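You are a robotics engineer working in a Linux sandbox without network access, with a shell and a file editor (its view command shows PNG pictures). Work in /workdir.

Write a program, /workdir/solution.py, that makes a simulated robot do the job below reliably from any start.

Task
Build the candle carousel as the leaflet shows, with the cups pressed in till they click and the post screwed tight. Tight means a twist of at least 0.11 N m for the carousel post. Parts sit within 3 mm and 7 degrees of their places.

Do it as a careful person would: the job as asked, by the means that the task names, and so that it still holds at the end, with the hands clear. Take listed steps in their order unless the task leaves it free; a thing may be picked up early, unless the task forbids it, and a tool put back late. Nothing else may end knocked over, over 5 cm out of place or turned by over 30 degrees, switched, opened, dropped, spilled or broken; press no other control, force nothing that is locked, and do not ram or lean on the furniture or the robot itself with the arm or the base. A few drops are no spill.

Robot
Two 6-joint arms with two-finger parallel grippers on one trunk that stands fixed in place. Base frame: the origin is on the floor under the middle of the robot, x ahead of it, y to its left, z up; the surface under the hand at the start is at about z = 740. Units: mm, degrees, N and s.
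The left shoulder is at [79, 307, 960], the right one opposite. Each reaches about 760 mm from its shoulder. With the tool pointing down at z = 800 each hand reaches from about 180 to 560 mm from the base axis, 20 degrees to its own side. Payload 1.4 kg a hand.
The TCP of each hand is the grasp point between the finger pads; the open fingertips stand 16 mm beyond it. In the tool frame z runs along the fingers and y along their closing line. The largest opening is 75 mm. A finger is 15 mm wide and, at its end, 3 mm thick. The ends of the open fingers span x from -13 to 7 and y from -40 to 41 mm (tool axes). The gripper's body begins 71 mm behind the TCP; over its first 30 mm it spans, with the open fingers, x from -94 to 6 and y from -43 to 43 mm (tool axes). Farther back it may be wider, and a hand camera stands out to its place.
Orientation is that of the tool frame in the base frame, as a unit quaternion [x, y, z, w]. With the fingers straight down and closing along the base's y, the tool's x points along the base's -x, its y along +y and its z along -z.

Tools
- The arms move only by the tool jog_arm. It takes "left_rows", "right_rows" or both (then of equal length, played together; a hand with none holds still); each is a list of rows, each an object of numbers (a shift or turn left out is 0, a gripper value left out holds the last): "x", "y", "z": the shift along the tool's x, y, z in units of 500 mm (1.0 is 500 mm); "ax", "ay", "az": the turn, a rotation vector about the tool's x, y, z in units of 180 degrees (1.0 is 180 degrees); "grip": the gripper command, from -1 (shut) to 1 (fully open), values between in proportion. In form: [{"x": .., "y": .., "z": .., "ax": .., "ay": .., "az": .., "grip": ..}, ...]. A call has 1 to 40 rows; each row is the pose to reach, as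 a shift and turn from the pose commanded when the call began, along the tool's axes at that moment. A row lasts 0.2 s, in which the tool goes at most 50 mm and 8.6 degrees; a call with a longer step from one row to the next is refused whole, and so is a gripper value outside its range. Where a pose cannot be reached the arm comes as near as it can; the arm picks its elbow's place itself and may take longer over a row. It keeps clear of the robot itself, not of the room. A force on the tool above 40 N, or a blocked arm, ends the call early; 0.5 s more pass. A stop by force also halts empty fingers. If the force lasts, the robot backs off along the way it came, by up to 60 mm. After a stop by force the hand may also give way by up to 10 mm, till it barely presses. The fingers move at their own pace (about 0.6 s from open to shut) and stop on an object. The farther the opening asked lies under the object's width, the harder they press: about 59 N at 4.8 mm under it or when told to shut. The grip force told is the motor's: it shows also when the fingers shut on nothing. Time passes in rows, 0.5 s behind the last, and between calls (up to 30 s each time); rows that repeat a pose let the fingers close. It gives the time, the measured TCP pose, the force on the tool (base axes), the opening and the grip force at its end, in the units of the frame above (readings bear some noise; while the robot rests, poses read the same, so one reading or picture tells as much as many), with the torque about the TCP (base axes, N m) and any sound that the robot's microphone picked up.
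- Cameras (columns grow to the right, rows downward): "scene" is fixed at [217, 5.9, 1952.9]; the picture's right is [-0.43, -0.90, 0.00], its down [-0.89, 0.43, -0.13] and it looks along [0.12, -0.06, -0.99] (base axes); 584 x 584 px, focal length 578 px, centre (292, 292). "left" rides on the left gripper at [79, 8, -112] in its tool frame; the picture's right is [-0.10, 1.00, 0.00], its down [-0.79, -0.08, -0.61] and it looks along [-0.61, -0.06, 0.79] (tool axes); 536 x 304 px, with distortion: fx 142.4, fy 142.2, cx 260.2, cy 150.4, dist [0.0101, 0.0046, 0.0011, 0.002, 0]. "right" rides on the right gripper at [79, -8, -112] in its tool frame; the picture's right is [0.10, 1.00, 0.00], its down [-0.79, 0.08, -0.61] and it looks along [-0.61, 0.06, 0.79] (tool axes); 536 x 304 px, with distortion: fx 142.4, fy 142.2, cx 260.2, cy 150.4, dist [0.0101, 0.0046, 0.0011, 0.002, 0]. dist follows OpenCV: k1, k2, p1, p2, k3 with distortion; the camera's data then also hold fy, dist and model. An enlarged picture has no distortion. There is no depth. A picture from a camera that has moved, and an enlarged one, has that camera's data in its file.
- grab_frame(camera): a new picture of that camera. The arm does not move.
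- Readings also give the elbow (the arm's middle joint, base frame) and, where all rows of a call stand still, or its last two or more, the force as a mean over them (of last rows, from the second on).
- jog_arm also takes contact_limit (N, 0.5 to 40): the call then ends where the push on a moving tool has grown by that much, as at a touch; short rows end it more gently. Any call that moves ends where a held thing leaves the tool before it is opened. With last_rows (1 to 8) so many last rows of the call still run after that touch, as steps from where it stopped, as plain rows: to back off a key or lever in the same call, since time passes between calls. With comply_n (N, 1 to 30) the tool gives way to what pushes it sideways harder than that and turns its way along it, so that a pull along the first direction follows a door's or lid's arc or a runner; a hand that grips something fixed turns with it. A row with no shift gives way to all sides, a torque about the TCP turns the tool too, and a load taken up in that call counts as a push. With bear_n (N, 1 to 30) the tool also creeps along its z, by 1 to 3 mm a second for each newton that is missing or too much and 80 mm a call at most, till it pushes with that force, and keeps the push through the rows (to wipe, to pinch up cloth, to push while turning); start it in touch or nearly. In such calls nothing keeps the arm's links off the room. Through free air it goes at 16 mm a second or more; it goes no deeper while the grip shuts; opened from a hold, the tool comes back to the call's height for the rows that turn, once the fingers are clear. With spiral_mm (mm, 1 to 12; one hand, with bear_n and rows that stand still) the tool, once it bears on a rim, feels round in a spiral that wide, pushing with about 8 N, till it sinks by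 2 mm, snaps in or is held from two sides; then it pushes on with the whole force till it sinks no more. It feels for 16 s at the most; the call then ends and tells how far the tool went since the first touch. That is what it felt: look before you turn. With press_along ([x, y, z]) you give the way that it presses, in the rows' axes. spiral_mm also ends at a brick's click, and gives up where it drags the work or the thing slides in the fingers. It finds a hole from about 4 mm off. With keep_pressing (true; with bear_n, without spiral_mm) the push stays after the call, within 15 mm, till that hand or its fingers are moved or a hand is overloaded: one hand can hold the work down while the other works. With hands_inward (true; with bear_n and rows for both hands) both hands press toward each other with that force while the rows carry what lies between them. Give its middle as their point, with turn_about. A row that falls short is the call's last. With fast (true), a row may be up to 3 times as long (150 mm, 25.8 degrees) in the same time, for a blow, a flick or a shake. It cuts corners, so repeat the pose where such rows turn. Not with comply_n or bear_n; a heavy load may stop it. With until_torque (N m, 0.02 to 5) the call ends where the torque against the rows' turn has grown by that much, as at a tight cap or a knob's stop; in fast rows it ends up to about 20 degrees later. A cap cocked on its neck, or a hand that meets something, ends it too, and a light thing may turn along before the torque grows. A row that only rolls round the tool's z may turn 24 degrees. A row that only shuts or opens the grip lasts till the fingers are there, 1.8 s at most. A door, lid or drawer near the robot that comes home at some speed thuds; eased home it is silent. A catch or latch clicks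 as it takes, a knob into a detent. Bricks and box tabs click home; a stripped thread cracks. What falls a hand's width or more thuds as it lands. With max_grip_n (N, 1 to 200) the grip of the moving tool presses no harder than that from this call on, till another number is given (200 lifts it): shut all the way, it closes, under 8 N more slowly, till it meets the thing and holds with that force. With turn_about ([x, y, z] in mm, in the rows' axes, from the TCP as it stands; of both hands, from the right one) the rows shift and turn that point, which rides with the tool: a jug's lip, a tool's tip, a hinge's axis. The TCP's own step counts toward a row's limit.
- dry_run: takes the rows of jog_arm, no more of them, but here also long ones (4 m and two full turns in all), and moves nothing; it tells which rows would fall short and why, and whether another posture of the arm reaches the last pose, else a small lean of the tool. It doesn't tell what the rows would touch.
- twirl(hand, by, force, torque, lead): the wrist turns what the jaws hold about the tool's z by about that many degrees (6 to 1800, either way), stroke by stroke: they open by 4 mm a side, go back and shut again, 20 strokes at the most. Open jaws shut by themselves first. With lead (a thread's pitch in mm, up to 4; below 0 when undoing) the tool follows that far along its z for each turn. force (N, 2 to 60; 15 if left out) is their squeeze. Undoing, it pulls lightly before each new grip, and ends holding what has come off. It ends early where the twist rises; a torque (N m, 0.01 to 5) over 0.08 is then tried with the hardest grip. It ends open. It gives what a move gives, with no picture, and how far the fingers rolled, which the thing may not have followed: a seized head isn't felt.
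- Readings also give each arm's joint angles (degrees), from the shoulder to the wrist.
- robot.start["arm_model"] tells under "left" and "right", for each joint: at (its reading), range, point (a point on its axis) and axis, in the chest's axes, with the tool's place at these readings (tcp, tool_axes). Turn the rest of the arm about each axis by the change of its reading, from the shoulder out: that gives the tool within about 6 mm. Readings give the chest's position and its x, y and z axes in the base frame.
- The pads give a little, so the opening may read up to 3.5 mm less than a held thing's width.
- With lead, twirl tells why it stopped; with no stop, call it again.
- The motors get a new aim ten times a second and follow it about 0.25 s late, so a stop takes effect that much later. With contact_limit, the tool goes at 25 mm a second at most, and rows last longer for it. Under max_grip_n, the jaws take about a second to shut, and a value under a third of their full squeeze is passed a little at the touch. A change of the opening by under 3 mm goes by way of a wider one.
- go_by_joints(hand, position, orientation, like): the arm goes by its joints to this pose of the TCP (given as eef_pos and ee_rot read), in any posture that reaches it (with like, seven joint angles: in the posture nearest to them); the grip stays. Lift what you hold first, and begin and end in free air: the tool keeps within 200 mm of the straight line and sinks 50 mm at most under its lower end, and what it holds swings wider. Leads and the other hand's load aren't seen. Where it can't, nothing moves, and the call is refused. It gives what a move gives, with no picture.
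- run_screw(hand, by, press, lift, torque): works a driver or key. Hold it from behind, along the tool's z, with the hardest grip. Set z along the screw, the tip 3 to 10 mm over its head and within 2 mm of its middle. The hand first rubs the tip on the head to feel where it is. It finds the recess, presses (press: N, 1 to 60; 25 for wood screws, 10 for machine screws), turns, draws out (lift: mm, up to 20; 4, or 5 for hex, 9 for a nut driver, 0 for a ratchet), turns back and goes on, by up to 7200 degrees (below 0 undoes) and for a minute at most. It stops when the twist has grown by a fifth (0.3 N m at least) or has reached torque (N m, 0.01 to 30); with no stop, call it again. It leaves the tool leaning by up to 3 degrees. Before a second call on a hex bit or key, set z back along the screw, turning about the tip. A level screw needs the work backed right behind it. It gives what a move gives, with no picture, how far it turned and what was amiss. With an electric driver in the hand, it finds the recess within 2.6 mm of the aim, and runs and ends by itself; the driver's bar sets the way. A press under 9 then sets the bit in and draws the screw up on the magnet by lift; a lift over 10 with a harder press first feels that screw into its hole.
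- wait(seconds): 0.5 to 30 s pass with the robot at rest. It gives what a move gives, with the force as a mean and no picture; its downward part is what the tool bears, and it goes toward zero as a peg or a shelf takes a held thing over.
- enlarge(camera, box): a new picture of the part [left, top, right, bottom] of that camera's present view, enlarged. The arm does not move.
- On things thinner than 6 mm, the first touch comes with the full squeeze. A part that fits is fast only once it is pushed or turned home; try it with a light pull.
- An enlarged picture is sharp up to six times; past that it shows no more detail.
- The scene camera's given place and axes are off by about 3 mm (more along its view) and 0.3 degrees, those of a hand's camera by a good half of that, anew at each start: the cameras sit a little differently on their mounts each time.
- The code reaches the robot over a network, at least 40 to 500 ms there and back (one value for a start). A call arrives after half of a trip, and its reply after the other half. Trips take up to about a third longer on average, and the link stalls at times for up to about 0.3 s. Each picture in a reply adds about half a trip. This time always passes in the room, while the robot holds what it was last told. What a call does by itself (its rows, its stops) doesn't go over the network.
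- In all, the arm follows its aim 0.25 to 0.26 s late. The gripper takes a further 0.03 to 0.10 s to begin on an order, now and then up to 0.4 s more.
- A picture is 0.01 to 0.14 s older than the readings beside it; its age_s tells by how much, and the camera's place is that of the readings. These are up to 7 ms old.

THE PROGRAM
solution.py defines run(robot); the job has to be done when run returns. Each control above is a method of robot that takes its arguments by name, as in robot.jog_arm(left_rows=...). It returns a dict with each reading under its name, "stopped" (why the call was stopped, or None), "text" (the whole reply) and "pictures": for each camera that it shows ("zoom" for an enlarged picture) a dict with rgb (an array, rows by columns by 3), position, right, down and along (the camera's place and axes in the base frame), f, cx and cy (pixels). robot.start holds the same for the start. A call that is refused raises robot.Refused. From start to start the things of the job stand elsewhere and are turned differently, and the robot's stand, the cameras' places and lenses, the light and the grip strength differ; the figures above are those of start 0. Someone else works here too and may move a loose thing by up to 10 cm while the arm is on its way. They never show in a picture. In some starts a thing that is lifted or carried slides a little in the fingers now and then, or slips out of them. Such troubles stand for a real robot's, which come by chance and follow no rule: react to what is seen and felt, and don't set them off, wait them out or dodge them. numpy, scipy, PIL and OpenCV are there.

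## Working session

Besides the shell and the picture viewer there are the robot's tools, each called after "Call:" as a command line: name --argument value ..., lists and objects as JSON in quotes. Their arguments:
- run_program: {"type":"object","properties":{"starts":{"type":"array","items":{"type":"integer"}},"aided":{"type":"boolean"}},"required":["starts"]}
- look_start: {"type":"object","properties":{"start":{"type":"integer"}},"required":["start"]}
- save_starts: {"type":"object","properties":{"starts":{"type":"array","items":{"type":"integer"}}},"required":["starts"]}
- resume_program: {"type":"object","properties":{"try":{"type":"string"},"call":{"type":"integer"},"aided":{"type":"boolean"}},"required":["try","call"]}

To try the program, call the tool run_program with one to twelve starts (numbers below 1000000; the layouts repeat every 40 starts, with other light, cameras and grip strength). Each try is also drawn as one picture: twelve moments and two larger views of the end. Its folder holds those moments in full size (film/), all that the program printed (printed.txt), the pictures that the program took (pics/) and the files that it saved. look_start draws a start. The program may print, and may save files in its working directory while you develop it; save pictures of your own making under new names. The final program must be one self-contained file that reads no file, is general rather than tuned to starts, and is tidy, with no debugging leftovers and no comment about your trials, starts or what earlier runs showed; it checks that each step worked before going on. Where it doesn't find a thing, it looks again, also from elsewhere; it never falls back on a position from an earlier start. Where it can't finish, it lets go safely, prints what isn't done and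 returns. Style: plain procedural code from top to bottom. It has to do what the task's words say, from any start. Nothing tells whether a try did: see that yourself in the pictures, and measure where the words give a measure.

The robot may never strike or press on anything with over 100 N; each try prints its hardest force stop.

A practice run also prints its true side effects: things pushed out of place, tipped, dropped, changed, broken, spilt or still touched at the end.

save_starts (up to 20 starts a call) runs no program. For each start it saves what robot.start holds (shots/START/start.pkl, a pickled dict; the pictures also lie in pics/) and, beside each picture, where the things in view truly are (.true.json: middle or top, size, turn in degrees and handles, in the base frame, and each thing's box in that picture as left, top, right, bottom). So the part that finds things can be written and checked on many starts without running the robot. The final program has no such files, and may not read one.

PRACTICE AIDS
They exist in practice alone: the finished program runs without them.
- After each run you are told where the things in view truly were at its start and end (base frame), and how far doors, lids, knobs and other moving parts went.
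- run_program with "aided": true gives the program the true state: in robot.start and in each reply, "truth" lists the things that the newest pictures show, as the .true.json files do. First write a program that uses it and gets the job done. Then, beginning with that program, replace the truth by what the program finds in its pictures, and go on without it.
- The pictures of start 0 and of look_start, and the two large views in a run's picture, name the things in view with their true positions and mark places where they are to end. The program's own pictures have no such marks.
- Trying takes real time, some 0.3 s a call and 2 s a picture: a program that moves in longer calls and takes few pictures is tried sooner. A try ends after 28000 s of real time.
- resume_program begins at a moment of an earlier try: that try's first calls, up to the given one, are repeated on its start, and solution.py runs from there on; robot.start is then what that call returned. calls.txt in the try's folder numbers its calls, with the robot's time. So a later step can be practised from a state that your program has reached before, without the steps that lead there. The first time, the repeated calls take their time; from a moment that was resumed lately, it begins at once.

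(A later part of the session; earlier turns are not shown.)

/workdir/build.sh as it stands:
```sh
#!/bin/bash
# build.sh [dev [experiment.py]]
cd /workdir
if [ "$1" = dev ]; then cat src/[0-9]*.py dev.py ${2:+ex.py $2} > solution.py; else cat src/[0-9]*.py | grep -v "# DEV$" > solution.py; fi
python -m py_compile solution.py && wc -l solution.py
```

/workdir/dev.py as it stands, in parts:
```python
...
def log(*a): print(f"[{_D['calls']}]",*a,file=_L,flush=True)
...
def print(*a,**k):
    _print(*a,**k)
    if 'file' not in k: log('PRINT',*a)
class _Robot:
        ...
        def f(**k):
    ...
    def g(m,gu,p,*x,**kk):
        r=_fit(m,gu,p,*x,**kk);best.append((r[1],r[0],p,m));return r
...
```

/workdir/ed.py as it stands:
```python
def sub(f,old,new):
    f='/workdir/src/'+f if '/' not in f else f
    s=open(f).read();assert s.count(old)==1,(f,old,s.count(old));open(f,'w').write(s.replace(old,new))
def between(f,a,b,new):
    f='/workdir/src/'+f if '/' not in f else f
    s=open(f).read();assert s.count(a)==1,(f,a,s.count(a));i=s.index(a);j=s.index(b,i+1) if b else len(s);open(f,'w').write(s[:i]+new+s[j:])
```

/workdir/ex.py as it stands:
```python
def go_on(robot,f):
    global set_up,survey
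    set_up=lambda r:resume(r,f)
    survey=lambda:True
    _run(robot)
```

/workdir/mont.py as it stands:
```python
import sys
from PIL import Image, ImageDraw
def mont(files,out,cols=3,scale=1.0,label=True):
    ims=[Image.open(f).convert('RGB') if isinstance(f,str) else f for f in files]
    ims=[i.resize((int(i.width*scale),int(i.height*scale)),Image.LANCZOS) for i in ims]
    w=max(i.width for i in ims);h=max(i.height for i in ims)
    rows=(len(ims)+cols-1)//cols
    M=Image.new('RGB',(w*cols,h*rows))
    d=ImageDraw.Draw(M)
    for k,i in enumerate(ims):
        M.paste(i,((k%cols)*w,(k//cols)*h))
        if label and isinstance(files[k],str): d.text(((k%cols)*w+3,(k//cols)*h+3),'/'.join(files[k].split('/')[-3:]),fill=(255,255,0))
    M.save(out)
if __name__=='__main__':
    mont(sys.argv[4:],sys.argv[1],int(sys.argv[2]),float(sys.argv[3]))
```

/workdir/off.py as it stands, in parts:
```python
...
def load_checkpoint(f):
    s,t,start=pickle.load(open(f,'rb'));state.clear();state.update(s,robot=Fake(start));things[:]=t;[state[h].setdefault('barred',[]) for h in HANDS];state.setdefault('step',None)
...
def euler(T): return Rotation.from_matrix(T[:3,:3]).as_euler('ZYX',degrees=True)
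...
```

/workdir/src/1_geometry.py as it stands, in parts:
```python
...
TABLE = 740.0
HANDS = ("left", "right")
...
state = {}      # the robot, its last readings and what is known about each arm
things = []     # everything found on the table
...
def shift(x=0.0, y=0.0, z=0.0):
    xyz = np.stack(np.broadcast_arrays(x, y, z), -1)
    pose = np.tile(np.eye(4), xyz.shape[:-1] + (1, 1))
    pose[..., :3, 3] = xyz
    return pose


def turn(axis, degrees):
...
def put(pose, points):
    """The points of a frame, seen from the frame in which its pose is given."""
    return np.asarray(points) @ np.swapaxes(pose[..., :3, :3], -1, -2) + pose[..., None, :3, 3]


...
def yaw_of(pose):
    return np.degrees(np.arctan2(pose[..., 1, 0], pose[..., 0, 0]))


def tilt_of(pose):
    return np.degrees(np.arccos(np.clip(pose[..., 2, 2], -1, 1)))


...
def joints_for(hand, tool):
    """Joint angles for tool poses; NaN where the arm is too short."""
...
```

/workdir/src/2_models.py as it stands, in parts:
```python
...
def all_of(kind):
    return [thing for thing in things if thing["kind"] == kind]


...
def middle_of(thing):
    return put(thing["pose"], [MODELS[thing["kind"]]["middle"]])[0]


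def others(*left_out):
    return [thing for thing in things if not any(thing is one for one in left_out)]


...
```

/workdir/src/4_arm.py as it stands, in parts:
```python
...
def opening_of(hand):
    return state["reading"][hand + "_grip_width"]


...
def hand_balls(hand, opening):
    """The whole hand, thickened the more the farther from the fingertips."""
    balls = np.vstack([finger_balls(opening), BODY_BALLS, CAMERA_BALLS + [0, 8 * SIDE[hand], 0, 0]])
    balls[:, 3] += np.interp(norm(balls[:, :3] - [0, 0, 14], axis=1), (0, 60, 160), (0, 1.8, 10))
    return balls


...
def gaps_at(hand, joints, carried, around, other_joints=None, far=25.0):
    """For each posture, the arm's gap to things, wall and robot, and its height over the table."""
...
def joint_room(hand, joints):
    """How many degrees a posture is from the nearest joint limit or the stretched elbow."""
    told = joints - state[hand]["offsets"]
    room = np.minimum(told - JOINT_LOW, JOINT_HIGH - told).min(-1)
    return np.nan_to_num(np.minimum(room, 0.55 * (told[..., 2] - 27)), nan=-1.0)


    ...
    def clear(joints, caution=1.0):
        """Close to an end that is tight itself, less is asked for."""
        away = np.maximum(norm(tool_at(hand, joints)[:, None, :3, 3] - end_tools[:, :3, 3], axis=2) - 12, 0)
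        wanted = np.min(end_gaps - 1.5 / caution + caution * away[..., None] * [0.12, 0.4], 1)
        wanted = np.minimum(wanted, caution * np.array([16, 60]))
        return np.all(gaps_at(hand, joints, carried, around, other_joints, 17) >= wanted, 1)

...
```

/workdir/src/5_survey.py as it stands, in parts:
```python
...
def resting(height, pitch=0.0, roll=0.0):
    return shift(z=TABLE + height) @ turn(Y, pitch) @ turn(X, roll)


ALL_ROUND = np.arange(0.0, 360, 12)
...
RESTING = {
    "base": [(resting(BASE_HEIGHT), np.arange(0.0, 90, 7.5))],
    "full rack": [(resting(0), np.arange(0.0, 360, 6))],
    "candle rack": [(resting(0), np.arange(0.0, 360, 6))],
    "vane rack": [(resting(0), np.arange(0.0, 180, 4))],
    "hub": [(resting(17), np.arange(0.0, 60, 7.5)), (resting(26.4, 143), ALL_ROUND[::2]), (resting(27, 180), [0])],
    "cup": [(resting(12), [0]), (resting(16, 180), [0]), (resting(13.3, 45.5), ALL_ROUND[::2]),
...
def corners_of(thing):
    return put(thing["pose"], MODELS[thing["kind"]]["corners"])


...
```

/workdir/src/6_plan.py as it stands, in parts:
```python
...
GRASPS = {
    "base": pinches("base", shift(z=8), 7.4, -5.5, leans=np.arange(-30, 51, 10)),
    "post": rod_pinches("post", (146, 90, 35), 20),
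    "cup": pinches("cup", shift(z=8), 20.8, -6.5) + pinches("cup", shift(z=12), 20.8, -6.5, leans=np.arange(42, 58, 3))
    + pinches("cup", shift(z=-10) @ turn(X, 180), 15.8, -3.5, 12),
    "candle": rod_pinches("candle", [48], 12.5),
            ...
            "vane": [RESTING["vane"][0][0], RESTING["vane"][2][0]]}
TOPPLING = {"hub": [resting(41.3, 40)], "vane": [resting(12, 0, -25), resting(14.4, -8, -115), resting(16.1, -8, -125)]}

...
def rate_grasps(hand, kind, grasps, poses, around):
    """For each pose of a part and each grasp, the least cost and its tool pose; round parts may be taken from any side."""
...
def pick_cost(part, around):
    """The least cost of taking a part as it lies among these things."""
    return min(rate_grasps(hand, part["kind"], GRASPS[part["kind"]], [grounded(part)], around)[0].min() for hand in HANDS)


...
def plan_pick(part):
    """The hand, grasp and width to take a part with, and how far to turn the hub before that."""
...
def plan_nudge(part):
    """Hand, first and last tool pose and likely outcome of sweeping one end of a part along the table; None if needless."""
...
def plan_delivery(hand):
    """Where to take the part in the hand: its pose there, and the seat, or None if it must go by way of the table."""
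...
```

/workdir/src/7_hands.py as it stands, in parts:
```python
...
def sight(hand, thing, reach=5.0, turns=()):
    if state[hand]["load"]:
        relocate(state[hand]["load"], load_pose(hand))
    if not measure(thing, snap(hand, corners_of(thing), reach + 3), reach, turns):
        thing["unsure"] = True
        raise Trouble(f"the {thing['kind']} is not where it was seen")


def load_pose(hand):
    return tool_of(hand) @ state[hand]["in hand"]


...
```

```bash
cd /workdir && cat > /tmp/t5.py <<'E'
exec(open('/workdir/off.py').read())
def chain(f,kind,pose):
    load_checkpoint(f);state['step']=kind;state['hub turns']=0
    part=[p for p in all_of(kind) if not p['done']][0];part['pose']=pose;part['moves']=part['failures']=0;part['on']=None
    print('==',kind,middle_of(part).round(),euler(pose).round())
    for n in range(5):
        t=time.process_time()
        if plan_nudge(part): print('nudge');return
        try: hand,grasp,width,deg=plan_pick(part)
        except Trouble as e: print(e);return
        if deg: print('hub turn');return
        state[hand].update({'load':part,'in hand':inv(grasp),'width':width,'misses':0})
        goal,seat=plan_delivery(hand);state[hand]['load']=None;print('  t %.0f'%(time.process_time()-t),'->',euler(goal).round(),'tool tilt %.0f'%(180-tilt_of(goal@grasp)))
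        if seat: return
        up=goal[2,:3]
        if kind=='vane' and -142<np.degrees(np.arctan2(up[1],up[2]))<20 or kind=='hub': goal=shift(*goal[:2,3])@turn(Z,yaw_of(goal))@RESTING[kind][0][0]
        part['pose']=goal;part['moves']+=1
import sys
if __name__=='__main__':
    for way,yaw,xy in((2,-80,(249,-530)),(2,30,(400,-350)),(1,100,(400,-350))):
        chain('runs/034_start15/cp1029.pkl','vane',shift(*xy)@turn(Z,yaw)@RESTING['vane'][way][0])
    for way in (1,2,3): chain('runs/034_start0/cp292.pkl','cup',shift(320,300)@turn(Z,40)@RESTING['cup'][way][0])
    for way in (1,2): chain('runs/034_start4/cp526.pkl','hub',shift(320,200)@turn(Z,40)@RESTING['hub'][way][0])
E
python /tmp/t5.py 2>&1 | cut -c1-150
```

```text
== vane [ 251. -561.  751.] [-80.   7. 145.]
plan vane right 27 pick 5 onward 231 finish inf best pick 3 best finish 21 turn 0 tilts 12 135
seat costs [inf]
table cost 206.0 [428.72   3.06 758.5 ] 0.0 144.0
  t 13 -> [  0.   7. 144.] tool tilt 12
plan vane left 87 pick 86 onward 116 finish inf best pick 5 best finish 21 turn 0 tilts 56 160
seat costs [inf]
table cost 91.0 [358.18 356.06 756.1 ] 40.0 125.0
  t 14 -> [  40.   -8. -125.] tool tilt 36
plan vane left 7 pick 21 onward 51 finish 51 best pick 3 best finish 21 turn 0.0 tilts 40 38
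seat costs [51.]
  t 7 -> [-165.   -0.   -0.] tool tilt 37
== vane [ 429. -337.  751.] [ 30.   7. 144.]
nudge vane [ 428.62 -337.01  750.51] right cost 3 pick then 4 0 300.0 28 0
nudge
== vane [ 400. -318.  752.] [100.  -8.  90.]
no way was found to take the vane to its place
== cup [320. 300. 754.] [-140.    0. -180.]
plan cup left 29 pick 8 onward 123 finish inf best pick 0 best finish 3 turn 0 tilts 20 160
seat costs [inf inf]
table cost 98.0 [358.74 298.74 756.1 ] 121.0 116.0
  t 15 -> [121. -27. 119.] tool tilt 44
plan cup left 13 pick 10 onward 70 finish inf best pick 2 best finish 3 turn 0 tilts 36 80
seat costs [inf inf]
table cost 45.0 [240.    61.41 753.3 ] 22.0 45.0
  t 16 -> [ 22. -21.  41.] tool tilt 34
plan cup right 2 pick 8 onward 11 finish 11 best pick 1 best finish 3 turn 0.0 tilts 15 30
seat costs [11. 13.]
  t 1 -> [31. -0.  0.] tool tilt 30
== cup [321. 301. 755.] [40. 46.  0.]
plan cup left 6 pick 10 onward 6 finish 6 best pick 1 best finish 3 turn 0.0 tilts 36 10
seat costs [63.  6.]
  t 1 -> [-44.   0.   0.] tool tilt 10
== cup [321. 301. 755.] [-140.   64.  180.]
plan cup left 13 pick 10 onward 70 finish inf best pick 1 best finish 3 turn 0 tilts 36 80
seat costs [inf inf]
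table cost 45.0 [240.    61.41 753.3 ] -90.0 45.0
  t 15 -> [-90.  45.   0.] tool tilt 34
plan cup right 2 pick 5 onward 11 finish 11 best pick 1 best finish 3 turn 0.0 tilts 15 30
seat costs [11. 13.]
  t 0 -> [-89.   0.   0.] tool tilt 30
== hub [322. 202. 762.] [-140.   37. -180.]
plan hub left 32 pick 82 onward 121 finish inf best pick 81 best finish 7 turn 0 tilts 59 90
seat costs [inf]
table cost 96.0 [280.   123.21 781.3 ] -71.0 40.0
  t 13 -> [-71.  38.  12.] tool tilt 52
plan hub right 7 pick 7 onward 7 finish 7 best pick 0 best finish 7 turn 0.0 tilts 20 20
seat costs [7.]
  t 0 -> [-101.   -0.   -0.] tool tilt 20
== hub [320. 200. 762.] [-140.    0. -180.]
nudge hub [320. 200. 762.] left cost 8 pick then 200 180 150.0 52 -15
nudge
```

```bash
cd /workdir && cat > /tmp/t6.py <<'E'
exec(open('/workdir/off.py').read())
load_checkpoint('runs/034_start15/cp1029.pkl');things.clear()
G=GRASPS['vane'];phi=np.array([np.degrees(np.arctan2(-g[1,2],-g[2,2]))%360 for g,w in G])
ways={'144':RESTING['vane'][2][0],'90':RESTING['vane'][1][0],'-115':resting(14.4,-8,-115),'-125':resting(16.1,-8,-125),'-132':resting(17.2,-8,-132),'-25':resting(12,0,-25),'-10':resting(12,0,-10)}
res={}
for n,r in ways.items():
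    poses=np.array([shift(x,y)@turn(Z,a)@r for x,y in((350,300),(420,300),(300,200)) for a in range(0,360,20)])
    c=rate_grasps('left','vane',G,poses,[])[0];res[n]=c.min(0),np.mean(c<c.min(0)+30,0)
for k in range(len(G)):
    if G[k][1]==16 and 30<phi[k]<260: print(k,'%.0f'%phi[k],' '.join('%s:%.0f(%.0f%%)'%(n,v[0][k],100*v[1][k]) for n,v in res.items() if np.isfinite(v[0][k])))
E
python /tmp/t6.py
```

```text
16 255 -115:3(70%) -125:5(74%) -132:22(65%)
17 248 -115:2(70%) -125:3(70%) -132:12(74%)
18 240 -115:3(69%) -125:3(69%) -132:3(70%)
19 195 -125:46(43%) -132:28(44%)
20 188 -125:69(39%) -132:43(43%)
21 180 144:10(63%) -132:61(39%)
22 172 144:7(65%)
23 165 144:4(69%)
24 158 144:3(67%)
25 150 144:2(67%)
26 142 144:2(67%)
27 135 144:3(63%)
28 127 144:6(52%)
29 120 144:13(48%) 90:8(67%)
30 113 144:24(48%) 90:6(72%)
31 105 144:38(46%) 90:4(70%)
32 98 144:56(31%) 90:3(69%)
33 90 144:78(28%) 90:3(67%)
34 82 90:3(63%)
35 75 90:6(56%)
36 68 90:13(54%)
37 60 90:23(46%)
70 35 -25:95(30%) -10:51(44%)
71 43 -10:71(30%)
72 50 -10:95(30%)
73 95 90:3(67%)
74 103 90:4(63%)
75 110 144:10(63%) 90:10(52%)
76 118 144:7(69%) 90:18(48%)
77 125 144:4(70%) 90:30(48%)
78 132 144:3(70%) 90:46(46%)
79 140 144:2(69%) 90:65(35%)
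80 148 144:2(67%)
81 155 144:3(65%)
82 163 144:8(56%)
83 170 144:15(56%)
84 178 144:27(48%)
85 185 144:42(43%)
86 192 144:60(41%) -132:11(63%)
87 200 144:82(31%) -125:10(63%) -132:7(67%)
88 208 -125:7(67%) -132:5(72%)
89 215 -115:29(65%) -125:5(72%) -132:3(67%)
90 222 -115:19(72%) -125:3(67%) -132:2(67%)
91 230 -115:7(67%) -125:2(67%) -132:2(67%)
```

```bash
cd /workdir && cat > /tmp/t6.py <<'E'
exec(open('/workdir/off.py').read())
load_checkpoint('runs/034_start15/cp1029.pkl');things.clear()
G=GRASPS['vane']
for k,r in ((87,RESTING['vane'][2][0]),(86,RESTING['vane'][2][0]),(21,resting(17.2,-8,-132)),(20,resting(16.1,-8,-125)),(20,RESTING['vane'][2][0]),(21,RESTING['vane'][2][0])):
    poses=np.array([shift(x,y)@turn(Z,a)@r for x,y in((350,300),(420,300),(500,300),(560,300)) for a in range(0,360,20)])
    c,t=rate_grasps('left','vane',[G[k]],poses,[]);i=c[:,0].argmin();tool=t[i,0];j=joints_for('left',tool);b=hand_balls('left',28)
    h=put(tool,b[:,:3])[:,2]-b[:,3]-TABLE;sight=tool[:3,:3]@(state['left']['mount'][:3,3]-[0,0,10])
    print(k,c.reshape(4,-1).min(1).round(),'tilt %.0f'%(180-tilt_of(tool)),'q',j.round(),'room %.0f'%joint_room('left',j),'gap',gaps_at('left',j[None],b,[]),'h %.1f'%h.min(),b[h.argmin()].round(),'slant %.0f'%np.degrees(np.arccos(sight[2]/norm(sight))))
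E
python /tmp/t6.py
```

```text
87 [84. 82. 82. 82.] tilt 56 q [  1.  41. 122. -39.  95.  12.] room 48 gap [[25.    1.32]] h 1.3 [  86.    8. -122.   21.] slant 89
86 [62. 60. 60. 60.] tilt 48 q [  0.  40. 116. -24.  93.  12.] room 49 gap [[25.    8.99]] h 9.0 [ 5. 15. 15.  2.] slant 82
21 [63. 61. 61. 61.] tilt 49 q [ -0.  26. 154. -48.  92.  12.] room 22 gap [[25.    0.42]] h 0.4 [ 5. 15. 15.  2.] slant 82
20 [71. 69. 69. 69.] tilt 48 q [ -0.  26. 153. -47.  92.  12.] room 22 gap [[25.   -0.76]] h -0.8 [ 5. 15. 15.  2.] slant 81
20 [inf inf inf inf] tilt 43 q [-26.  49. 109.  50.  55.  58.] room 40 gap [[25.   -4.53]] h -4.5 [-88. -39. -64.  15.] slant 11
21 [11. 12. 13. 13.] tilt 36 q [ 11.  58.  83.  71. 106. -12.] room 18 gap [[25.    9.43]] h 9.4 [ -6. -15.  15.   2.] slant 4
```

```bash
cd /workdir && python - <<'E'
exec(open('/workdir/ed.py').read())
sub('6_plan.py','resting(14.4, -8, -115), resting(16.1, -8, -125)]','resting(16.1, -8, -125), resting(17.1, -8, -131)]')
E
timeout 570 python sim.py 12,0,1,2 0.1 2>&1 | cut -c1-400
```

```text
0 FAIL c580 p14 t0 148s drop-post*2 T:left_arm_was_stopped:_held_thing_l*2 T:base_is_not_where_it_was_seen drop-hub T:right_arm_was_stopped:_held_thing_ T:no_way_was_found_to_take_hub_to_it*8 || Not built in: 1 x hub, 6 x vane (no way was found to take the hub to its place).
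12 ok c1045 p28 t6 217s nudge-vane*2 drop-vane*3 T:right_arm_was_stopped:_held_thing_*3
1 ok c813 p20 t5 85s 
2 FAIL c877 p13 t0 148s drop-candle T:left_arm_was_stopped:_held_thing_l drop-hub T:right_arm_was_stopped:_held_thing_ nudge-hub*40 hit-hub-7*2 hit-hub-2*6 hit-hub-5*4 hit-hub-6*5 T:no_way_was_found_to_take_hub_to_it*2 || Not built in: 1 x hub, 6 x vane (no way was found to take the hub to its place).
```

```bash
cd /workdir && python - <<'E'
exec(open('/workdir/ed.py').read())
sub('5_survey.py','(resting(26.4, 143), ALL_ROUND[::2]), (resting(27, 180), [0])]','(resting(26.4, 143), ALL_ROUND[::2])]')
E
tail -22 /tmp/sim/0.txt | cut -c1-160 | head -14; cat > /tmp/t7.py <<'E'
exec(open('/workdir/off.py').read())
load_checkpoint('/tmp/sim/end0.pkl');h=all_of('hub')[0];print(middle_of(h),euler(h['pose']),corners_of(h)[:,2].min(),h['moves'],h['failures'],pick_cost(h,others(h)),pick_cost(h,[]))
print([(t['kind'],middle_of(t).round()) for t in things if norm(middle_of(t)[:2]-middle_of(h)[:2])<200])
E
python /tmp/t7.py
```

```text
[488] seat costs [5.]
[498] height by readings 1.1
[498] pushed candle 4.0 gap 0.1 height 1.1 clicks 0 [0.2, 0.2, -0.1]
[503] sits candle q 0.90 [-0.49  0.07  0.27] tilt 0.9
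[506] plan hub right 20 pick 7 onward 7 finish 7 best pick 0 best finish 7 turn 0.0 tilts 20 20
[516] seat costs [8.]
[535] height by readings 19.2
[535] pushed hub 5.0 gap 18.2 height 19.2 clicks 0 [0.8, -1.0, 0.0]
[537] height by readings 19.6
[537] pushed hub 7.0 gap 18.2 height 19.6 clicks 0 [0.8, -1.0, 0.0]
[539] height by readings 20.0
[539] pushed hub 9.0 gap 18.2 height 20.0 clicks 0 [0.8, -1.0, 0.0]
[544] SIM dropped hub 238.93858620889193
[544] TROUBLE the right arm was stopped: the held thing left the tool 
[175.01  51.94 761.27] [  10.19   17.61 -145.96] 738.2327275829307 0 9 inf inf
[('base', array([321.,  -1., 756.])), ('hub', array([175.,  52., 761.])), ('cup', array([359.,  48., 768.])), ('cup', array([271.,  37., 768.])), ('cup', array([282., -50., 768.])), ('post', array([320.,  -0., 857.])), ('candle', array([272.,  37., 805.])), ('candle', array([359.,  48., 805.])), ('candle', array([283., -50., 805.]))]
```

```bash
cd /workdir && cat > e3.py <<'E'
# forced drops, to practise the recovery
_R=np.random.default_rng();_D.update(drop=None,drops=0);_call=call;_pick=pick;_unclasp=unclasp
class _Cap(Exception): pass
def pick(hand,part,*a):
    p={'base':0,'post':.25,'hub':.3,'cup':.2,'candle':.2,'vane':.2}[part['kind']]
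    _D['drop']=_R.uniform(25,420) if _R.random()<p and _D['drops']<5 and _D.get('last') is not part else None
    return _pick(hand,part,*a)
def unclasp(hand): _D['drop']=None;return _unclasp(hand)
def call(control,**k):
    if _tm.time()-_D['t0']>4800: raise _Cap()
    for hand in HANDS:
        rows=k.get(hand+'_rows')
        if control=='jog_arm' and rows and state[hand]['load'] and _D['drop'] is not None and 'x' in rows[0] and state[hand]['force'] is None:
            p=np.array([[r['x'],r['y'],r['z']] for r in rows])*500;d=np.cumsum(norm(np.diff(np.vstack([0*p[0],p]),axis=0),axis=1))
            if d[-1]<_D['drop']: _D['drop']-=d[-1];break
            i=int(np.argmax(d>=_D['drop']));g=float(min(1,2*(opening_of(hand)+16)/75-1));_D['drop']=None;_D['drops']+=1;_D['last']=state[hand]['load']
            _call('jog_arm',**{hand+'_rows':(rows[:i]+[dict(r,grip=g) for r in (rows+rows[-1:]*3)[i:i+3]])[:40]})
            r=_call('jog_arm',**{hand+'_rows':[dict(grip=-1.)]});log('TROUBLE forced drop of',state[hand]['load']['kind'],'at',load_pose(hand)[:3,3].round(),'tilt %.0f'%tilt_of(load_pose(hand)))
            state['reading']=dict(r,stopped='the held thing left the tool');return state['reading']
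    return _call(control,**k)
E
./build.sh dev e3.py
```

```text
2231 solution.py
```

Call:
run_program --starts '[0,4,14,15,8,17,7,10,18,1]'

```text
start 0: the program ran to its end; ended at 1691 s after 876 calls; force stops 0; side effects: none; picture: runs/036_start0/film.png
truly, at the start (base frame, mm): carousel base middle [369.0, -172.0, 756.0], turned 15.0 degrees; small red candle middle [451.0, 220.0, 788.0], turned -109.0 degrees; small red candle middle [438.0, 182.0, 788.0], turned -109.0 degrees; small red candle middle [425.0, 145.0, 788.0], turned -109.0 degrees; small red candle middle [413.0, 107.0, 788.0], turned -109.0 degrees; rotor hub middle [326.0, -535.0, 762.0], turned -116.0 degrees; rotor vane middle [504.0, -337.0, 770.0], turned 0.0 degrees; rotor vane middle [423.0, -615.0, 750.0], turned 62.0 degrees; rotor vane middle [554.0, -455.0, 750.0], turned -167.0 degrees; rotor vane middle [611.0, -288.0, 750.0], turned 26.0 degrees; rotor vane middle [366.0, -365.0, 750.0], turned 78.0 degrees; rotor vane middle [573.0, -609.0, 750.0], turned -29.0 degrees; candle cup middle [284.0, 120.0, 754.0], turned -8.0 degrees; candle cup middle [606.0, -103.0, 754.0], turned -114.0 degrees; candle cup middle [645.0, 92.0, 754.0], turned 111.0 degrees; candle cup middle [589.0, -170.0, 754.0], turned 166.0 degrees
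truly, at the end (base frame, mm): carousel base middle [322.0, -77.0, 756.0], turned 47.0 degrees; small red candle middle [324.0, -139.0, 807.0], turned 122.0 degrees; small red candle middle [260.0, -79.0, 807.0], turned 139.0 degrees; small red candle middle [384.0, -75.0, 807.0], turned -42.0 degrees; small red candle middle [320.0, -15.0, 807.0], turned -43.0 degrees; rotor hub middle [322.0, -77.0, 946.0], turned 161.0 degrees; rotor vane middle [260.0, -57.0, 945.0], turned 161.0 degrees; rotor vane middle [383.0, -98.0, 945.0], turned -19.0 degrees; rotor vane middle [370.0, -34.0, 945.0], turned 41.0 degrees; rotor vane middle [309.0, -14.0, 945.0], turned 101.0 degrees; rotor vane middle [273.0, -120.0, 945.0], turned -139.0 degrees; rotor vane middle [335.0, -141.0, 945.0], turned -78.0 degrees; candle cup middle [320.0, -15.0, 768.0], turned -83.0 degrees; candle cup middle [260.0, -79.0, 768.0], turned 77.0 degrees; candle cup middle [384.0, -75.0, 768.0], turned -177.0 degrees; candle cup middle [324.0, -139.0, 768.0], turned 47.0 degrees
The carousel is built.

start 4: the program ran to its end; ended at 2151 s after 1058 calls; force stops 0; side effects: carousel vane rack tipped; picture: runs/036_start4/film.png
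truly, at the start (base frame, mm): carousel base middle [407.0, -97.0, 756.0], turned -149.0 degrees; small red candle middle [443.0, 262.0, 788.0], turned -102.0 degrees; small red candle middle [435.0, 223.0, 788.0], turned -102.0 degrees; small red candle middle [427.0, 184.0, 788.0], turned -102.0 degrees; small red candle middle [419.0, 145.0, 788.0], turned -102.0 degrees; rotor hub middle [258.0, -343.0, 762.0], turned -159.0 degrees; rotor vane middle [290.0, -470.0, 750.0], turned -137.0 degrees; rotor vane middle [203.0, -10.0, 750.0], turned 106.0 degrees; rotor vane middle [479.0, -313.0, 750.0], turned 160.0 degrees; rotor vane middle [377.0, -630.0, 750.0], turned -94.0 degrees; rotor vane middle [481.0, -424.0, 750.0], turned 77.0 degrees; rotor vane middle [404.0, -541.0, 770.0], turned -3.0 degrees; candle cup middle [275.0, 188.0, 754.0], turned 147.0 degrees; candle cup middle [523.0, 263.0, 754.0], turned -32.0 degrees; candle cup middle [432.0, 396.0, 754.0], turned -126.0 degrees; candle cup middle [242.0, -214.0, 754.0], turned 119.0 degrees
truly, at the end (base frame, mm): carousel base middle [302.0, -28.0, 756.0], turned -116.0 degrees; small red candle middle [282.0, 30.0, 807.0], turned -40.0 degrees; small red candle middle [243.0, -49.0, 807.0], turned -177.0 degrees; small red candle middle [322.0, -87.0, 807.0], turned 153.0 degrees; small red candle middle [360.0, -8.0, 807.0], turned -115.0 degrees; rotor hub middle [302.0, -29.0, 946.0], turned 117.0 degrees; rotor vane middle [338.0, 25.0, 945.0], turned 57.0 degrees; rotor vane middle [266.0, -83.0, 944.0], turned -123.0 degrees; rotor vane middle [237.0, -25.0, 945.0], turned 177.0 degrees; rotor vane middle [331.0, -87.0, 944.0], turned -63.0 degrees; rotor vane middle [272.0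, 29.0, 945.0], turned 117.0 degrees; rotor vane middle [366.0, -33.0, 945.0], turned -3.0 degrees; candle cup middle [322.0, -87.0, 768.0], turned 167.0 degrees; candle cup middle [282.0, 30.0, 768.0], turned 16.0 degrees; candle cup middle [243.0, -49.0, 768.0], turned 136.0 degrees; candle cup middle [360.0, -8.0, 768.0], turned 105.0 degrees
Not built in: 1 x candle (no way was found to take the candle to its place).

start 14: the program ran to its end; ended at 2222 s after 1228 calls; force stops 0; side effects: none; picture: runs/036_start14/film.png
truly, at the start (base frame, mm): carousel base middle [414.0, 33.0, 756.0], turned -74.0 degrees; small red candle middle [562.0, 373.0, 788.0], turned -96.0 degrees; small red candle middle [557.0, 334.0, 788.0], turned -96.0 degrees; small red candle middle [553.0, 294.0, 788.0], turned -96.0 degrees; small red candle middle [549.0, 254.0, 788.0], turned -96.0 degrees; rotor hub middle [372.0, -218.0, 762.0], turned 162.0 degrees; rotor vane middle [613.0, -212.0, 751.0], turned 119.0 degrees; rotor vane middle [394.0, -417.0, 750.0], turned -169.0 degrees; rotor vane middle [623.0, -67.0, 750.0], turned -35.0 degrees; rotor vane middle [637.0, -418.0, 750.0], turned -95.0 degrees; rotor vane middle [420.0, -334.0, 750.0], turned -33.0 degrees; rotor vane middle [485.0, -456.0, 750.0], turned -98.0 degrees; candle cup middle [362.0, 345.0, 754.0], turned -110.0 degrees; candle cup middle [384.0, 226.0, 754.0], turned -111.0 degrees; candle cup middle [725.0, 259.0, 754.0], turned 122.0 degrees; candle cup middle [450.0, 434.0, 754.0], turned 74.0 degrees
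truly, at the end (base frame, mm): carousel base middle [374.0, -56.0, 756.0], turned -86.0 degrees; small red candle middle [421.0, -97.0, 807.0], turned 50.0 degrees; small red candle middle [333.0, -103.0, 807.0], turned -158.0 degrees; small red candle middle [328.0, -16.0, 807.0], turned -147.0 degrees; small red candle middle [415.0, -10.0, 807.0], turned -31.0 degrees; rotor hub middle [374.0, -57.0, 946.0], turned -105.0 degrees; rotor vane middle [437.0, -40.0, 944.0], turned 15.0 degrees; rotor vane middle [329.0, -11.0, 945.0], turned 135.0 degrees; rotor vane middle [357.0, -119.0, 945.0], turned -105.0 degrees; rotor vane middle [392.0, 6.0, 945.0], turned 75.0 degrees; rotor vane middle [312.0, -73.0, 945.0], turned -165.0 degrees; rotor vane middle [420.0, -102.0, 944.0], turned -45.0 degrees; candle cup middle [415.0, -10.0, 768.0], turned -119.0 degrees; candle cup middle [333.0, -103.0, 768.0], turned -169.0 degrees; candle cup middle [327.0, -15.0, 768.0], turned 67.0 degrees; candle cup middle [421.0, -97.0, 768.0], turned 94.0 degrees
The carousel is built.

start 15: the program ran to its end; ended at 2695 s after 1210 calls; force stops 0; side effects: none; picture: runs/036_start15/film.png
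truly, at the start (base frame, mm): carousel base middle [405.0, -68.0, 756.0], turned 7.0 degrees; small red candle middle [325.0, 257.0, 788.0], turned -80.0 degrees; small red candle middle [332.0, 218.0, 788.0], turned -80.0 degrees; small red candle middle [339.0, 179.0, 788.0], turned -80.0 degrees; small red candle middle [347.0, 139.0, 788.0], turned -80.0 degrees; rotor hub middle [209.0, -241.0, 762.0], turned -24.0 degrees; rotor vane middle [227.0, -411.0, 750.0], turned 144.0 degrees; rotor vane middle [509.0, -376.0, 750.0], turned -67.0 degrees; rotor vane middle [364.0, -235.0, 750.0], turned 48.0 degrees; rotor vane middle [343.0, -582.0, 750.0], turned -5.0 degrees; rotor vane middle [251.0, -488.0, 750.0], turned -171.0 degrees; rotor vane middle [500.0, -494.0, 750.0], turned -64.0 degrees; candle cup middle [174.0, 369.0, 754.0], turned 0.0 degrees; candle cup middle [223.0, 285.0, 754.0], turned 85.0 degrees; candle cup middle [241.0, 156.0, 754.0], turned 77.0 degrees; candle cup middle [190.0, 3.0, 754.0], turned 92.0 degrees
truly, at the end (base frame, mm): carousel base middle [287.0, -52.0, 756.0], turned -20.0 degrees; small red candle middle [261.0, 4.0, 807.0], turned -35.0 degrees; small red candle middle [314.0, -108.0, 807.0], turned -156.0 degrees; small red candle middle [343.0, -26.0, 807.0], turned -22.0 degrees; small red candle middle [552.0, 58.0, 746.0], turned 18.0 degrees; rotor hub middle [209.0, -241.0, 762.0], turned -24.0 degrees; rotor vane middle [227.0, -411.0, 750.0], turned 144.0 degrees; rotor vane middle [509.0, -376.0, 750.0], turned -67.0 degrees; rotor vane middle [364.0, -235.0, 750.0], turned 48.0 degrees; rotor vane middle [343.0, -582.0, 750.0], turned -5.0 degrees; rotor vane middle [251.0, -488.0, 750.0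], turned -171.0 degrees; rotor vane middle [500.0, -494.0, 750.0], turned -64.0 degrees; candle cup middle [261.0, 4.0, 768.0], turned 6.0 degrees; candle cup middle [314.0, -109.0, 768.0], turned -93.0 degrees; candle cup middle [344.0, -26.0, 768.0], turned 116.0 degrees; candle cup middle [190.0, 3.0, 754.0], turned 92.0 degrees
Not built in: 1 x candle, 1 x hub, 6 x vane (the candle is not where it was seen).

start 8: the program ran to its end; ended at 1503 s after 644 calls; force stops 0; side effects: none; picture: runs/036_start8/film.png
truly, at the start (base frame, mm): carousel base middle [448.0, -1.0, 756.0], turned -89.0 degrees; small red candle middle [488.0, 333.0, 788.0], turned -92.0 degrees; small red candle middle [486.0, 293.0, 788.0], turned -92.0 degrees; small red candle middle [484.0, 253.0, 788.0], turned -92.0 degrees; small red candle middle [482.0, 213.0, 788.0], turned -92.0 degrees; rotor hub middle [269.0, -196.0, 762.0], turned 163.0 degrees; rotor vane middle [352.0, -408.0, 750.0], turned -64.0 degrees; rotor vane middle [440.0, -196.0, 763.0], turned -160.0 degrees; rotor vane middle [563.0, -145.0, 750.0], turned -43.0 degrees; rotor vane middle [539.0, -334.0, 750.0], turned -127.0 degrees; rotor vane middle [551.0, -410.0, 750.0], turned -4.0 degrees; rotor vane middle [280.0, -77.0, 750.0], turned 67.0 degrees; candle cup middle [388.0, 279.0, 754.0], turned -83.0 degrees; candle cup middle [376.0, 140.0, 754.0], turned 111.0 degrees; candle cup middle [429.0, 482.0, 754.0], turned 28.0 degrees; candle cup middle [576.0, 258.0, 754.0], turned 88.0 degrees
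truly, at the end (base frame, mm): carousel base middle [302.0, 137.0, 756.0], turned 0.0 degrees; small red candle middle [364.0, 324.0, 780.0], turned -90.0 degrees; small red candle middle [347.0, 94.0, 807.0], turned -90.0 degrees; small red candle middle [346.0, 182.0, 807.0], turned -91.0 degrees; rotor hub middle [269.0, -196.0, 762.0], turned 163.0 degrees; rotor vane middle [352.0, -408.0, 750.0], turned -64.0 degrees; rotor vane middle [440.0, -196.0, 763.0], turned -160.0 degrees; rotor vane middle [563.0, -145.0, 750.0], turned -43.0 degrees; rotor vane middle [539.0, -334.0, 750.0], turned -127.0 degrees; rotor vane middle [551.0, -410.0, 750.0], turned -4.0 degrees; rotor vane middle [280.0, -77.0, 750.0], turned 67.0 degrees; candle cup middle [346.0, 181.0, 768.0], turned -31.0 degrees; candle cup middle [258.0, 181.0, 768.0], turned -110.0 degrees; candle cup middle [389.0, 218.0, 755.0], turned 24.0 degrees; candle cup middle [346.0, 94.0, 768.0], turned -3.0 degrees; carousel post middle [302.0, 137.0, 859.0], turned -30.0 degrees
Not built in: 1 x candle, 1 x hub, 6 x vane (the cup is not where it was seen).

start 17: the program ran to its end; ended at 2619 s after 1421 calls; force stops 0; side effects: none; picture: runs/036_start17/film.png
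truly, at the start (base frame, mm): carousel base middle [594.0, 56.0, 756.0], turned -83.0 degrees; small red candle middle [498.0, 402.0, 788.0], turned -114.0 degrees; small red candle middle [482.0, 365.0, 788.0], turned -114.0 degrees; small red candle middle [466.0, 329.0, 788.0], turned -114.0 degrees; small red candle middle [450.0, 292.0, 788.0], turned -114.0 degrees; rotor hub middle [394.0, -86.0, 762.0], turned 24.0 degrees; rotor vane middle [423.0, 67.0, 750.0], turned 144.0 degrees; rotor vane middle [529.0, -444.0, 750.0], turned 122.0 degrees; rotor vane middle [630.0, -108.0, 750.0], turned 75.0 degrees; rotor vane middle [648.0, -334.0, 750.0], turned -90.0 degrees; rotor vane middle [577.0, -251.0, 750.0], turned -113.0 degrees; rotor vane middle [421.0, -251.0, 750.0], turned -73.0 degrees; candle cup middle [317.0, 45.0, 754.0], turned -118.0 degrees; candle cup middle [637.0, 327.0, 754.0], turned 126.0 degrees; candle cup middle [691.0, 495.0, 754.0], turned 89.0 degrees; candle cup middle [329.0, 300.0, 754.0], turned -27.0 degrees
truly, at the end (base frame, mm): carousel base middle [559.0, 140.0, 756.0], turned -49.0 degrees; small red candle middle [564.0, 202.0, 807.0], turned -96.0 degrees; small red candle middle [555.0, 79.0, 807.0], turned -155.0 degrees; small red candle middle [621.0, 136.0, 807.0], turned -158.0 degrees; small red candle middle [498.0, 145.0, 807.0], turned -7.0 degrees; rotor hub middle [559.0, 140.0, 946.0], turned -49.0 degrees; rotor vane middle [496.0, 127.0, 944.0], turned -169.0 degrees; rotor vane middle [623.0, 153.0, 945.0], turned 11.0 degrees; rotor vane middle [517.0, 189.0, 945.0], turned 131.0 degrees; rotor vane middle [602.0, 92.0, 945.0], turned -49.0 degrees; rotor vane middle [539.0, 79.0, 944.0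], turned -108.0 degrees; rotor vane middle [580.0, 201.0, 945.0], turned 71.0 degrees; candle cup middle [564.0, 202.0, 768.0], turned -51.0 degrees; candle cup middle [498.0, 145.0, 768.0], turned 79.0 degrees; candle cup middle [555.0, 78.0, 768.0], turned 116.0 degrees; candle cup middle [621.0, 136.0, 768.0], turned -70.0 degrees
The carousel is built.

start 7: the program ran to its end; ended at 1849 s after 1013 calls; force stops 0; side effects: none; picture: runs/036_start7/film.png
truly, at the start (base frame, mm): carousel base middle [522.0, -61.0, 756.0], turned 0.0 degrees; small red candle middle [493.0, 254.0, 788.0], turned -94.0 degrees; small red candle middle [490.0, 214.0, 788.0], turned -94.0 degrees; small red candle middle [488.0, 174.0, 788.0], turned -94.0 degrees; small red candle middle [485.0, 134.0, 788.0], turned -94.0 degrees; rotor hub middle [332.0, -371.0, 762.0], turned -73.0 degrees; rotor vane middle [632.0, -253.0, 750.0], turned 118.0 degrees; rotor vane middle [522.0, -256.0, 750.0], turned -103.0 degrees; rotor vane middle [533.0, -613.0, 750.0], turned -40.0 degrees; rotor vane middle [415.0, -522.0, 750.0], turned 170.0 degrees; rotor vane middle [633.0, -445.0, 750.0], turned -40.0 degrees; rotor vane middle [633.0, -553.0, 750.0], turned 43.0 degrees; candle cup middle [324.0, 244.0, 754.0], turned 45.0 degrees; candle cup middle [409.0, 154.0, 754.0], turned 168.0 degrees; candle cup middle [372.0, -234.0, 754.0], turned -2.0 degrees; candle cup middle [580.0, 288.0, 754.0], turned 132.0 degrees
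truly, at the end (base frame, mm): carousel base middle [368.0, -65.0, 756.0], turned -103.0 degrees; small red candle middle [401.0, -118.0, 807.0], turned -166.0 degrees; small red candle middle [315.0, -98.0, 807.0], turned 167.0 degrees; small red candle middle [335.0, -12.0, 807.0], turned -13.0 degrees; small red candle middle [420.0, -32.0, 807.0], turned -73.0 degrees; rotor hub middle [368.0, -66.0, 946.0], turned 44.0 degrees; rotor vane middle [306.0, -48.0, 945.0], turned 164.0 degrees; rotor vane middle [321.0, -111.0, 945.0], turned -136.0 degrees; rotor vane middle [430.0, -83.0, 945.0], turned -16.0 degrees; rotor vane middle [384.0, -128.0, 945.0], turned -76.0 degrees; rotor vane middle [352.0, -3.0, 945.0], turned 104.0 degrees; rotor vane middle [414.0, -20.0, 945.0], turned 44.0 degrees; candle cup middle [420.0, -32.0, 768.0], turned 59.0 degrees; candle cup middle [315.0, -98.0, 768.0], turned 123.0 degrees; candle cup middle [335.0, -13.0, 768.0], turned 50.0 degrees; candle cup middle [401.0, -118.0, 768.0], turned -133.0 degrees
The carousel is built.

start 10: the program ran to its end; ended at 1582 s after 815 calls; force stops 0; side effects: none; picture: runs/036_start10/film.png
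truly, at the start (base frame, mm): carousel base middle [515.0, -123.0, 756.0], turned -91.0 degrees; small red candle middle [548.0, 276.0, 788.0], turned -104.0 degrees; small red candle middle [538.0, 237.0, 788.0], turned -104.0 degrees; small red candle middle [529.0, 199.0, 788.0], turned -104.0 degrees; small red candle middle [519.0, 160.0, 788.0], turned -104.0 degrees; rotor hub middle [424.0, -341.0, 762.0], turned 1.0 degrees; rotor vane middle [637.0, 24.0, 750.0], turned -21.0 degrees; rotor vane middle [638.0, -137.0, 750.0], turned 74.0 degrees; rotor vane middle [463.0, -556.0, 750.0], turned -43.0 degrees; rotor vane middle [438.0, -465.0, 750.0], turned -54.0 degrees; rotor vane middle [609.0, -382.0, 750.0], turned -151.0 degrees; rotor vane middle [564.0, -577.0, 750.0], turned -14.0 degrees; candle cup middle [411.0, 62.0, 754.0], turned -93.0 degrees; candle cup middle [359.0, -180.0, 754.0], turned 100.0 degrees; candle cup middle [327.0, 54.0, 754.0], turned 4.0 degrees; candle cup middle [381.0, 276.0, 754.0], turned 131.0 degrees
truly, at the end (base frame, mm): carousel base middle [447.0, -34.0, 756.0], turned 169.0 degrees; small red candle middle [325.0, -388.0, 780.0], turned 146.0 degrees; small red candle middle [498.0, 1.0, 807.0], turned 80.0 degrees; small red candle middle [396.0, -68.0, 807.0], turned 3.0 degrees; small red candle middle [413.0, 18.0, 807.0], turned 65.0 degrees; rotor hub middle [424.0, -341.0, 762.0], turned 1.0 degrees; rotor vane middle [310.0, -125.0, 750.0], turned -61.0 degrees; rotor vane middle [638.0, -139.0, 750.0], turned 75.0 degrees; rotor vane middle [463.0, -556.0, 750.0], turned -43.0 degrees; rotor vane middle [438.0, -465.0, 750.0], turned -54.0 degrees; rotor vane middle [609.0, -382.0, 750.0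], turned -151.0 degrees; rotor vane middle [564.0, -577.0, 750.0], turned -14.0 degrees; candle cup middle [396.0, -69.0, 768.0], turned 121.0 degrees; candle cup middle [413.0, 18.0, 768.0], turned 154.0 degrees; candle cup middle [570.0, -3.0, 755.0], turned -113.0 degrees; candle cup middle [499.0, 1.0, 768.0], turned 69.0 degrees
Not built in: 1 x candle, 1 x hub, 6 x vane (the cup is not where it was seen).

start 18: the program ran to its end; ended at 2069 s after 1222 calls; force stops 0; side effects: none; picture: runs/036_start18/film.png
truly, at the start (base frame, mm): carousel base middle [488.0, -84.0, 756.0], turned 5.0 degrees; small red candle middle [571.0, 254.0, 788.0], turned -101.0 degrees; small red candle middle [563.0, 215.0, 788.0], turned -101.0 degrees; small red candle middle [555.0, 176.0, 788.0], turned -101.0 degrees; small red candle middle [548.0, 137.0, 788.0], turned -101.0 degrees; rotor hub middle [423.0, -247.0, 762.0], turned -79.0 degrees; rotor vane middle [382.0, -364.0, 750.0], turned -81.0 degrees; rotor vane middle [483.0, -410.0, 750.0], turned 101.0 degrees; rotor vane middle [462.0, -516.0, 750.0], turned -145.0 degrees; rotor vane middle [603.0, -367.0, 750.0], turned -162.0 degrees; rotor vane middle [617.0, -462.0, 750.0], turned 97.0 degrees; rotor vane middle [655.0, -211.0, 750.0], turned -2.0 degrees; candle cup middle [482.0, 365.0, 754.0], turned 131.0 degrees; candle cup middle [313.0, 335.0, 754.0], turned 85.0 degrees; candle cup middle [635.0, -19.0, 754.0], turned -44.0 degrees; candle cup middle [320.0, 70.0, 754.0], turned -7.0 degrees
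truly, at the end (base frame, mm): carousel base middle [395.0, -36.0, 756.0], turned 74.0 degrees; small red candle middle [425.0, -90.0, 807.0], turned -20.0 degrees; small red candle middle [341.0, -66.0, 807.0], turned -138.0 degrees; small red candle middle [450.0, -6.0, 807.0], turned 104.0 degrees; small red candle middle [365.0, 18.0, 807.0], turned 73.0 degrees; rotor hub middle [395.0, -36.0, 946.0], turned 128.0 degrees; rotor vane middle [355.0, 14.0, 945.0], turned 128.0 degrees; rotor vane middle [419.0, 24.0, 945.0], turned 68.0 degrees; rotor vane middle [459.0, -27.0, 945.0], turned 8.0 degrees; rotor vane middle [331.0, -46.0, 945.0], turned -172.0 degrees; rotor vane middle [435.0, -87.0, 944.0], turned -52.0 degrees; rotor vane middle [371.0, -97.0, 944.0], turned -112.0 degrees; candle cup middle [449.0, -6.0, 768.0], turned -119.0 degrees; candle cup middle [341.0, -66.0, 768.0], turned -28.0 degrees; candle cup middle [365.0, 18.0, 768.0], turned 35.0 degrees; candle cup middle [425.0, -90.0, 768.0], turned -54.0 degrees
The carousel is built.

start 1: the program ran to its end; ended at 3061 s after 1524 calls; force stops 1, the hardest at 40 N; side effects: none; picture: runs/036_start1/film.png
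truly, at the start (base frame, mm): carousel base middle [519.0, -109.0, 756.0], turned -90.0 degrees; small red candle middle [529.0, 286.0, 788.0], turned -86.0 degrees; small red candle middle [532.0, 246.0, 788.0], turned -86.0 degrees; small red candle middle [534.0, 206.0, 788.0], turned -86.0 degrees; small red candle middle [537.0, 166.0, 788.0], turned -86.0 degrees; rotor hub middle [355.0, -152.0, 762.0], turned 81.0 degrees; rotor vane middle [587.0, -273.0, 750.0], turned 140.0 degrees; rotor vane middle [629.0, -374.0, 750.0], turned 122.0 degrees; rotor vane middle [564.0, -581.0, 750.0], turned -125.0 degrees; rotor vane middle [460.0, -531.0, 750.0], turned 75.0 degrees; rotor vane middle [444.0, -402.0, 750.0], turned 164.0 degrees; rotor vane middle [366.0, -468.0, 750.0], turned 179.0 degrees; candle cup middle [412.0, 120.0, 754.0], turned 161.0 degrees; candle cup middle [545.0, 40.0, 754.0], turned 89.0 degrees; candle cup middle [660.0, 207.0, 754.0], turned -144.0 degrees; candle cup middle [661.0, 53.0, 754.0], turned -143.0 degrees
truly, at the end (base frame, mm): carousel base middle [394.0, -61.0, 756.0], turned -28.0 degrees; small red candle middle [412.0, -120.0, 807.0], turned -153.0 degrees; small red candle middle [453.0, -43.0, 807.0], turned 78.0 degrees; small red candle middle [376.0, -1.0, 807.0], turned 63.0 degrees; small red candle middle [334.0, -79.0, 807.0], turned -88.0 degrees; rotor hub middle [394.0, -61.0, 946.0], turned 26.0 degrees; rotor vane middle [336.0, -89.0, 945.0], turned -154.0 degrees; rotor vane middle [398.0, 4.0, 945.0], turned 86.0 degrees; rotor vane middle [390.0, -126.0, 945.0], turned -94.0 degrees; rotor vane middle [448.0, -97.0, 945.0], turned -34.0 degrees; rotor vane middle [340.0, -25.0, 945.0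], turned 146.0 degrees; rotor vane middle [452.0, -32.0, 945.0], turned 26.0 degrees; candle cup middle [335.0, -79.0, 768.0], turned 88.0 degrees; candle cup middle [376.0, -2.0, 768.0], turned -101.0 degrees; candle cup middle [412.0, -120.0, 768.0], turned 20.0 degrees; candle cup middle [453.0, -43.0, 768.0], turned 114.0 degrees
The carousel is built.
```

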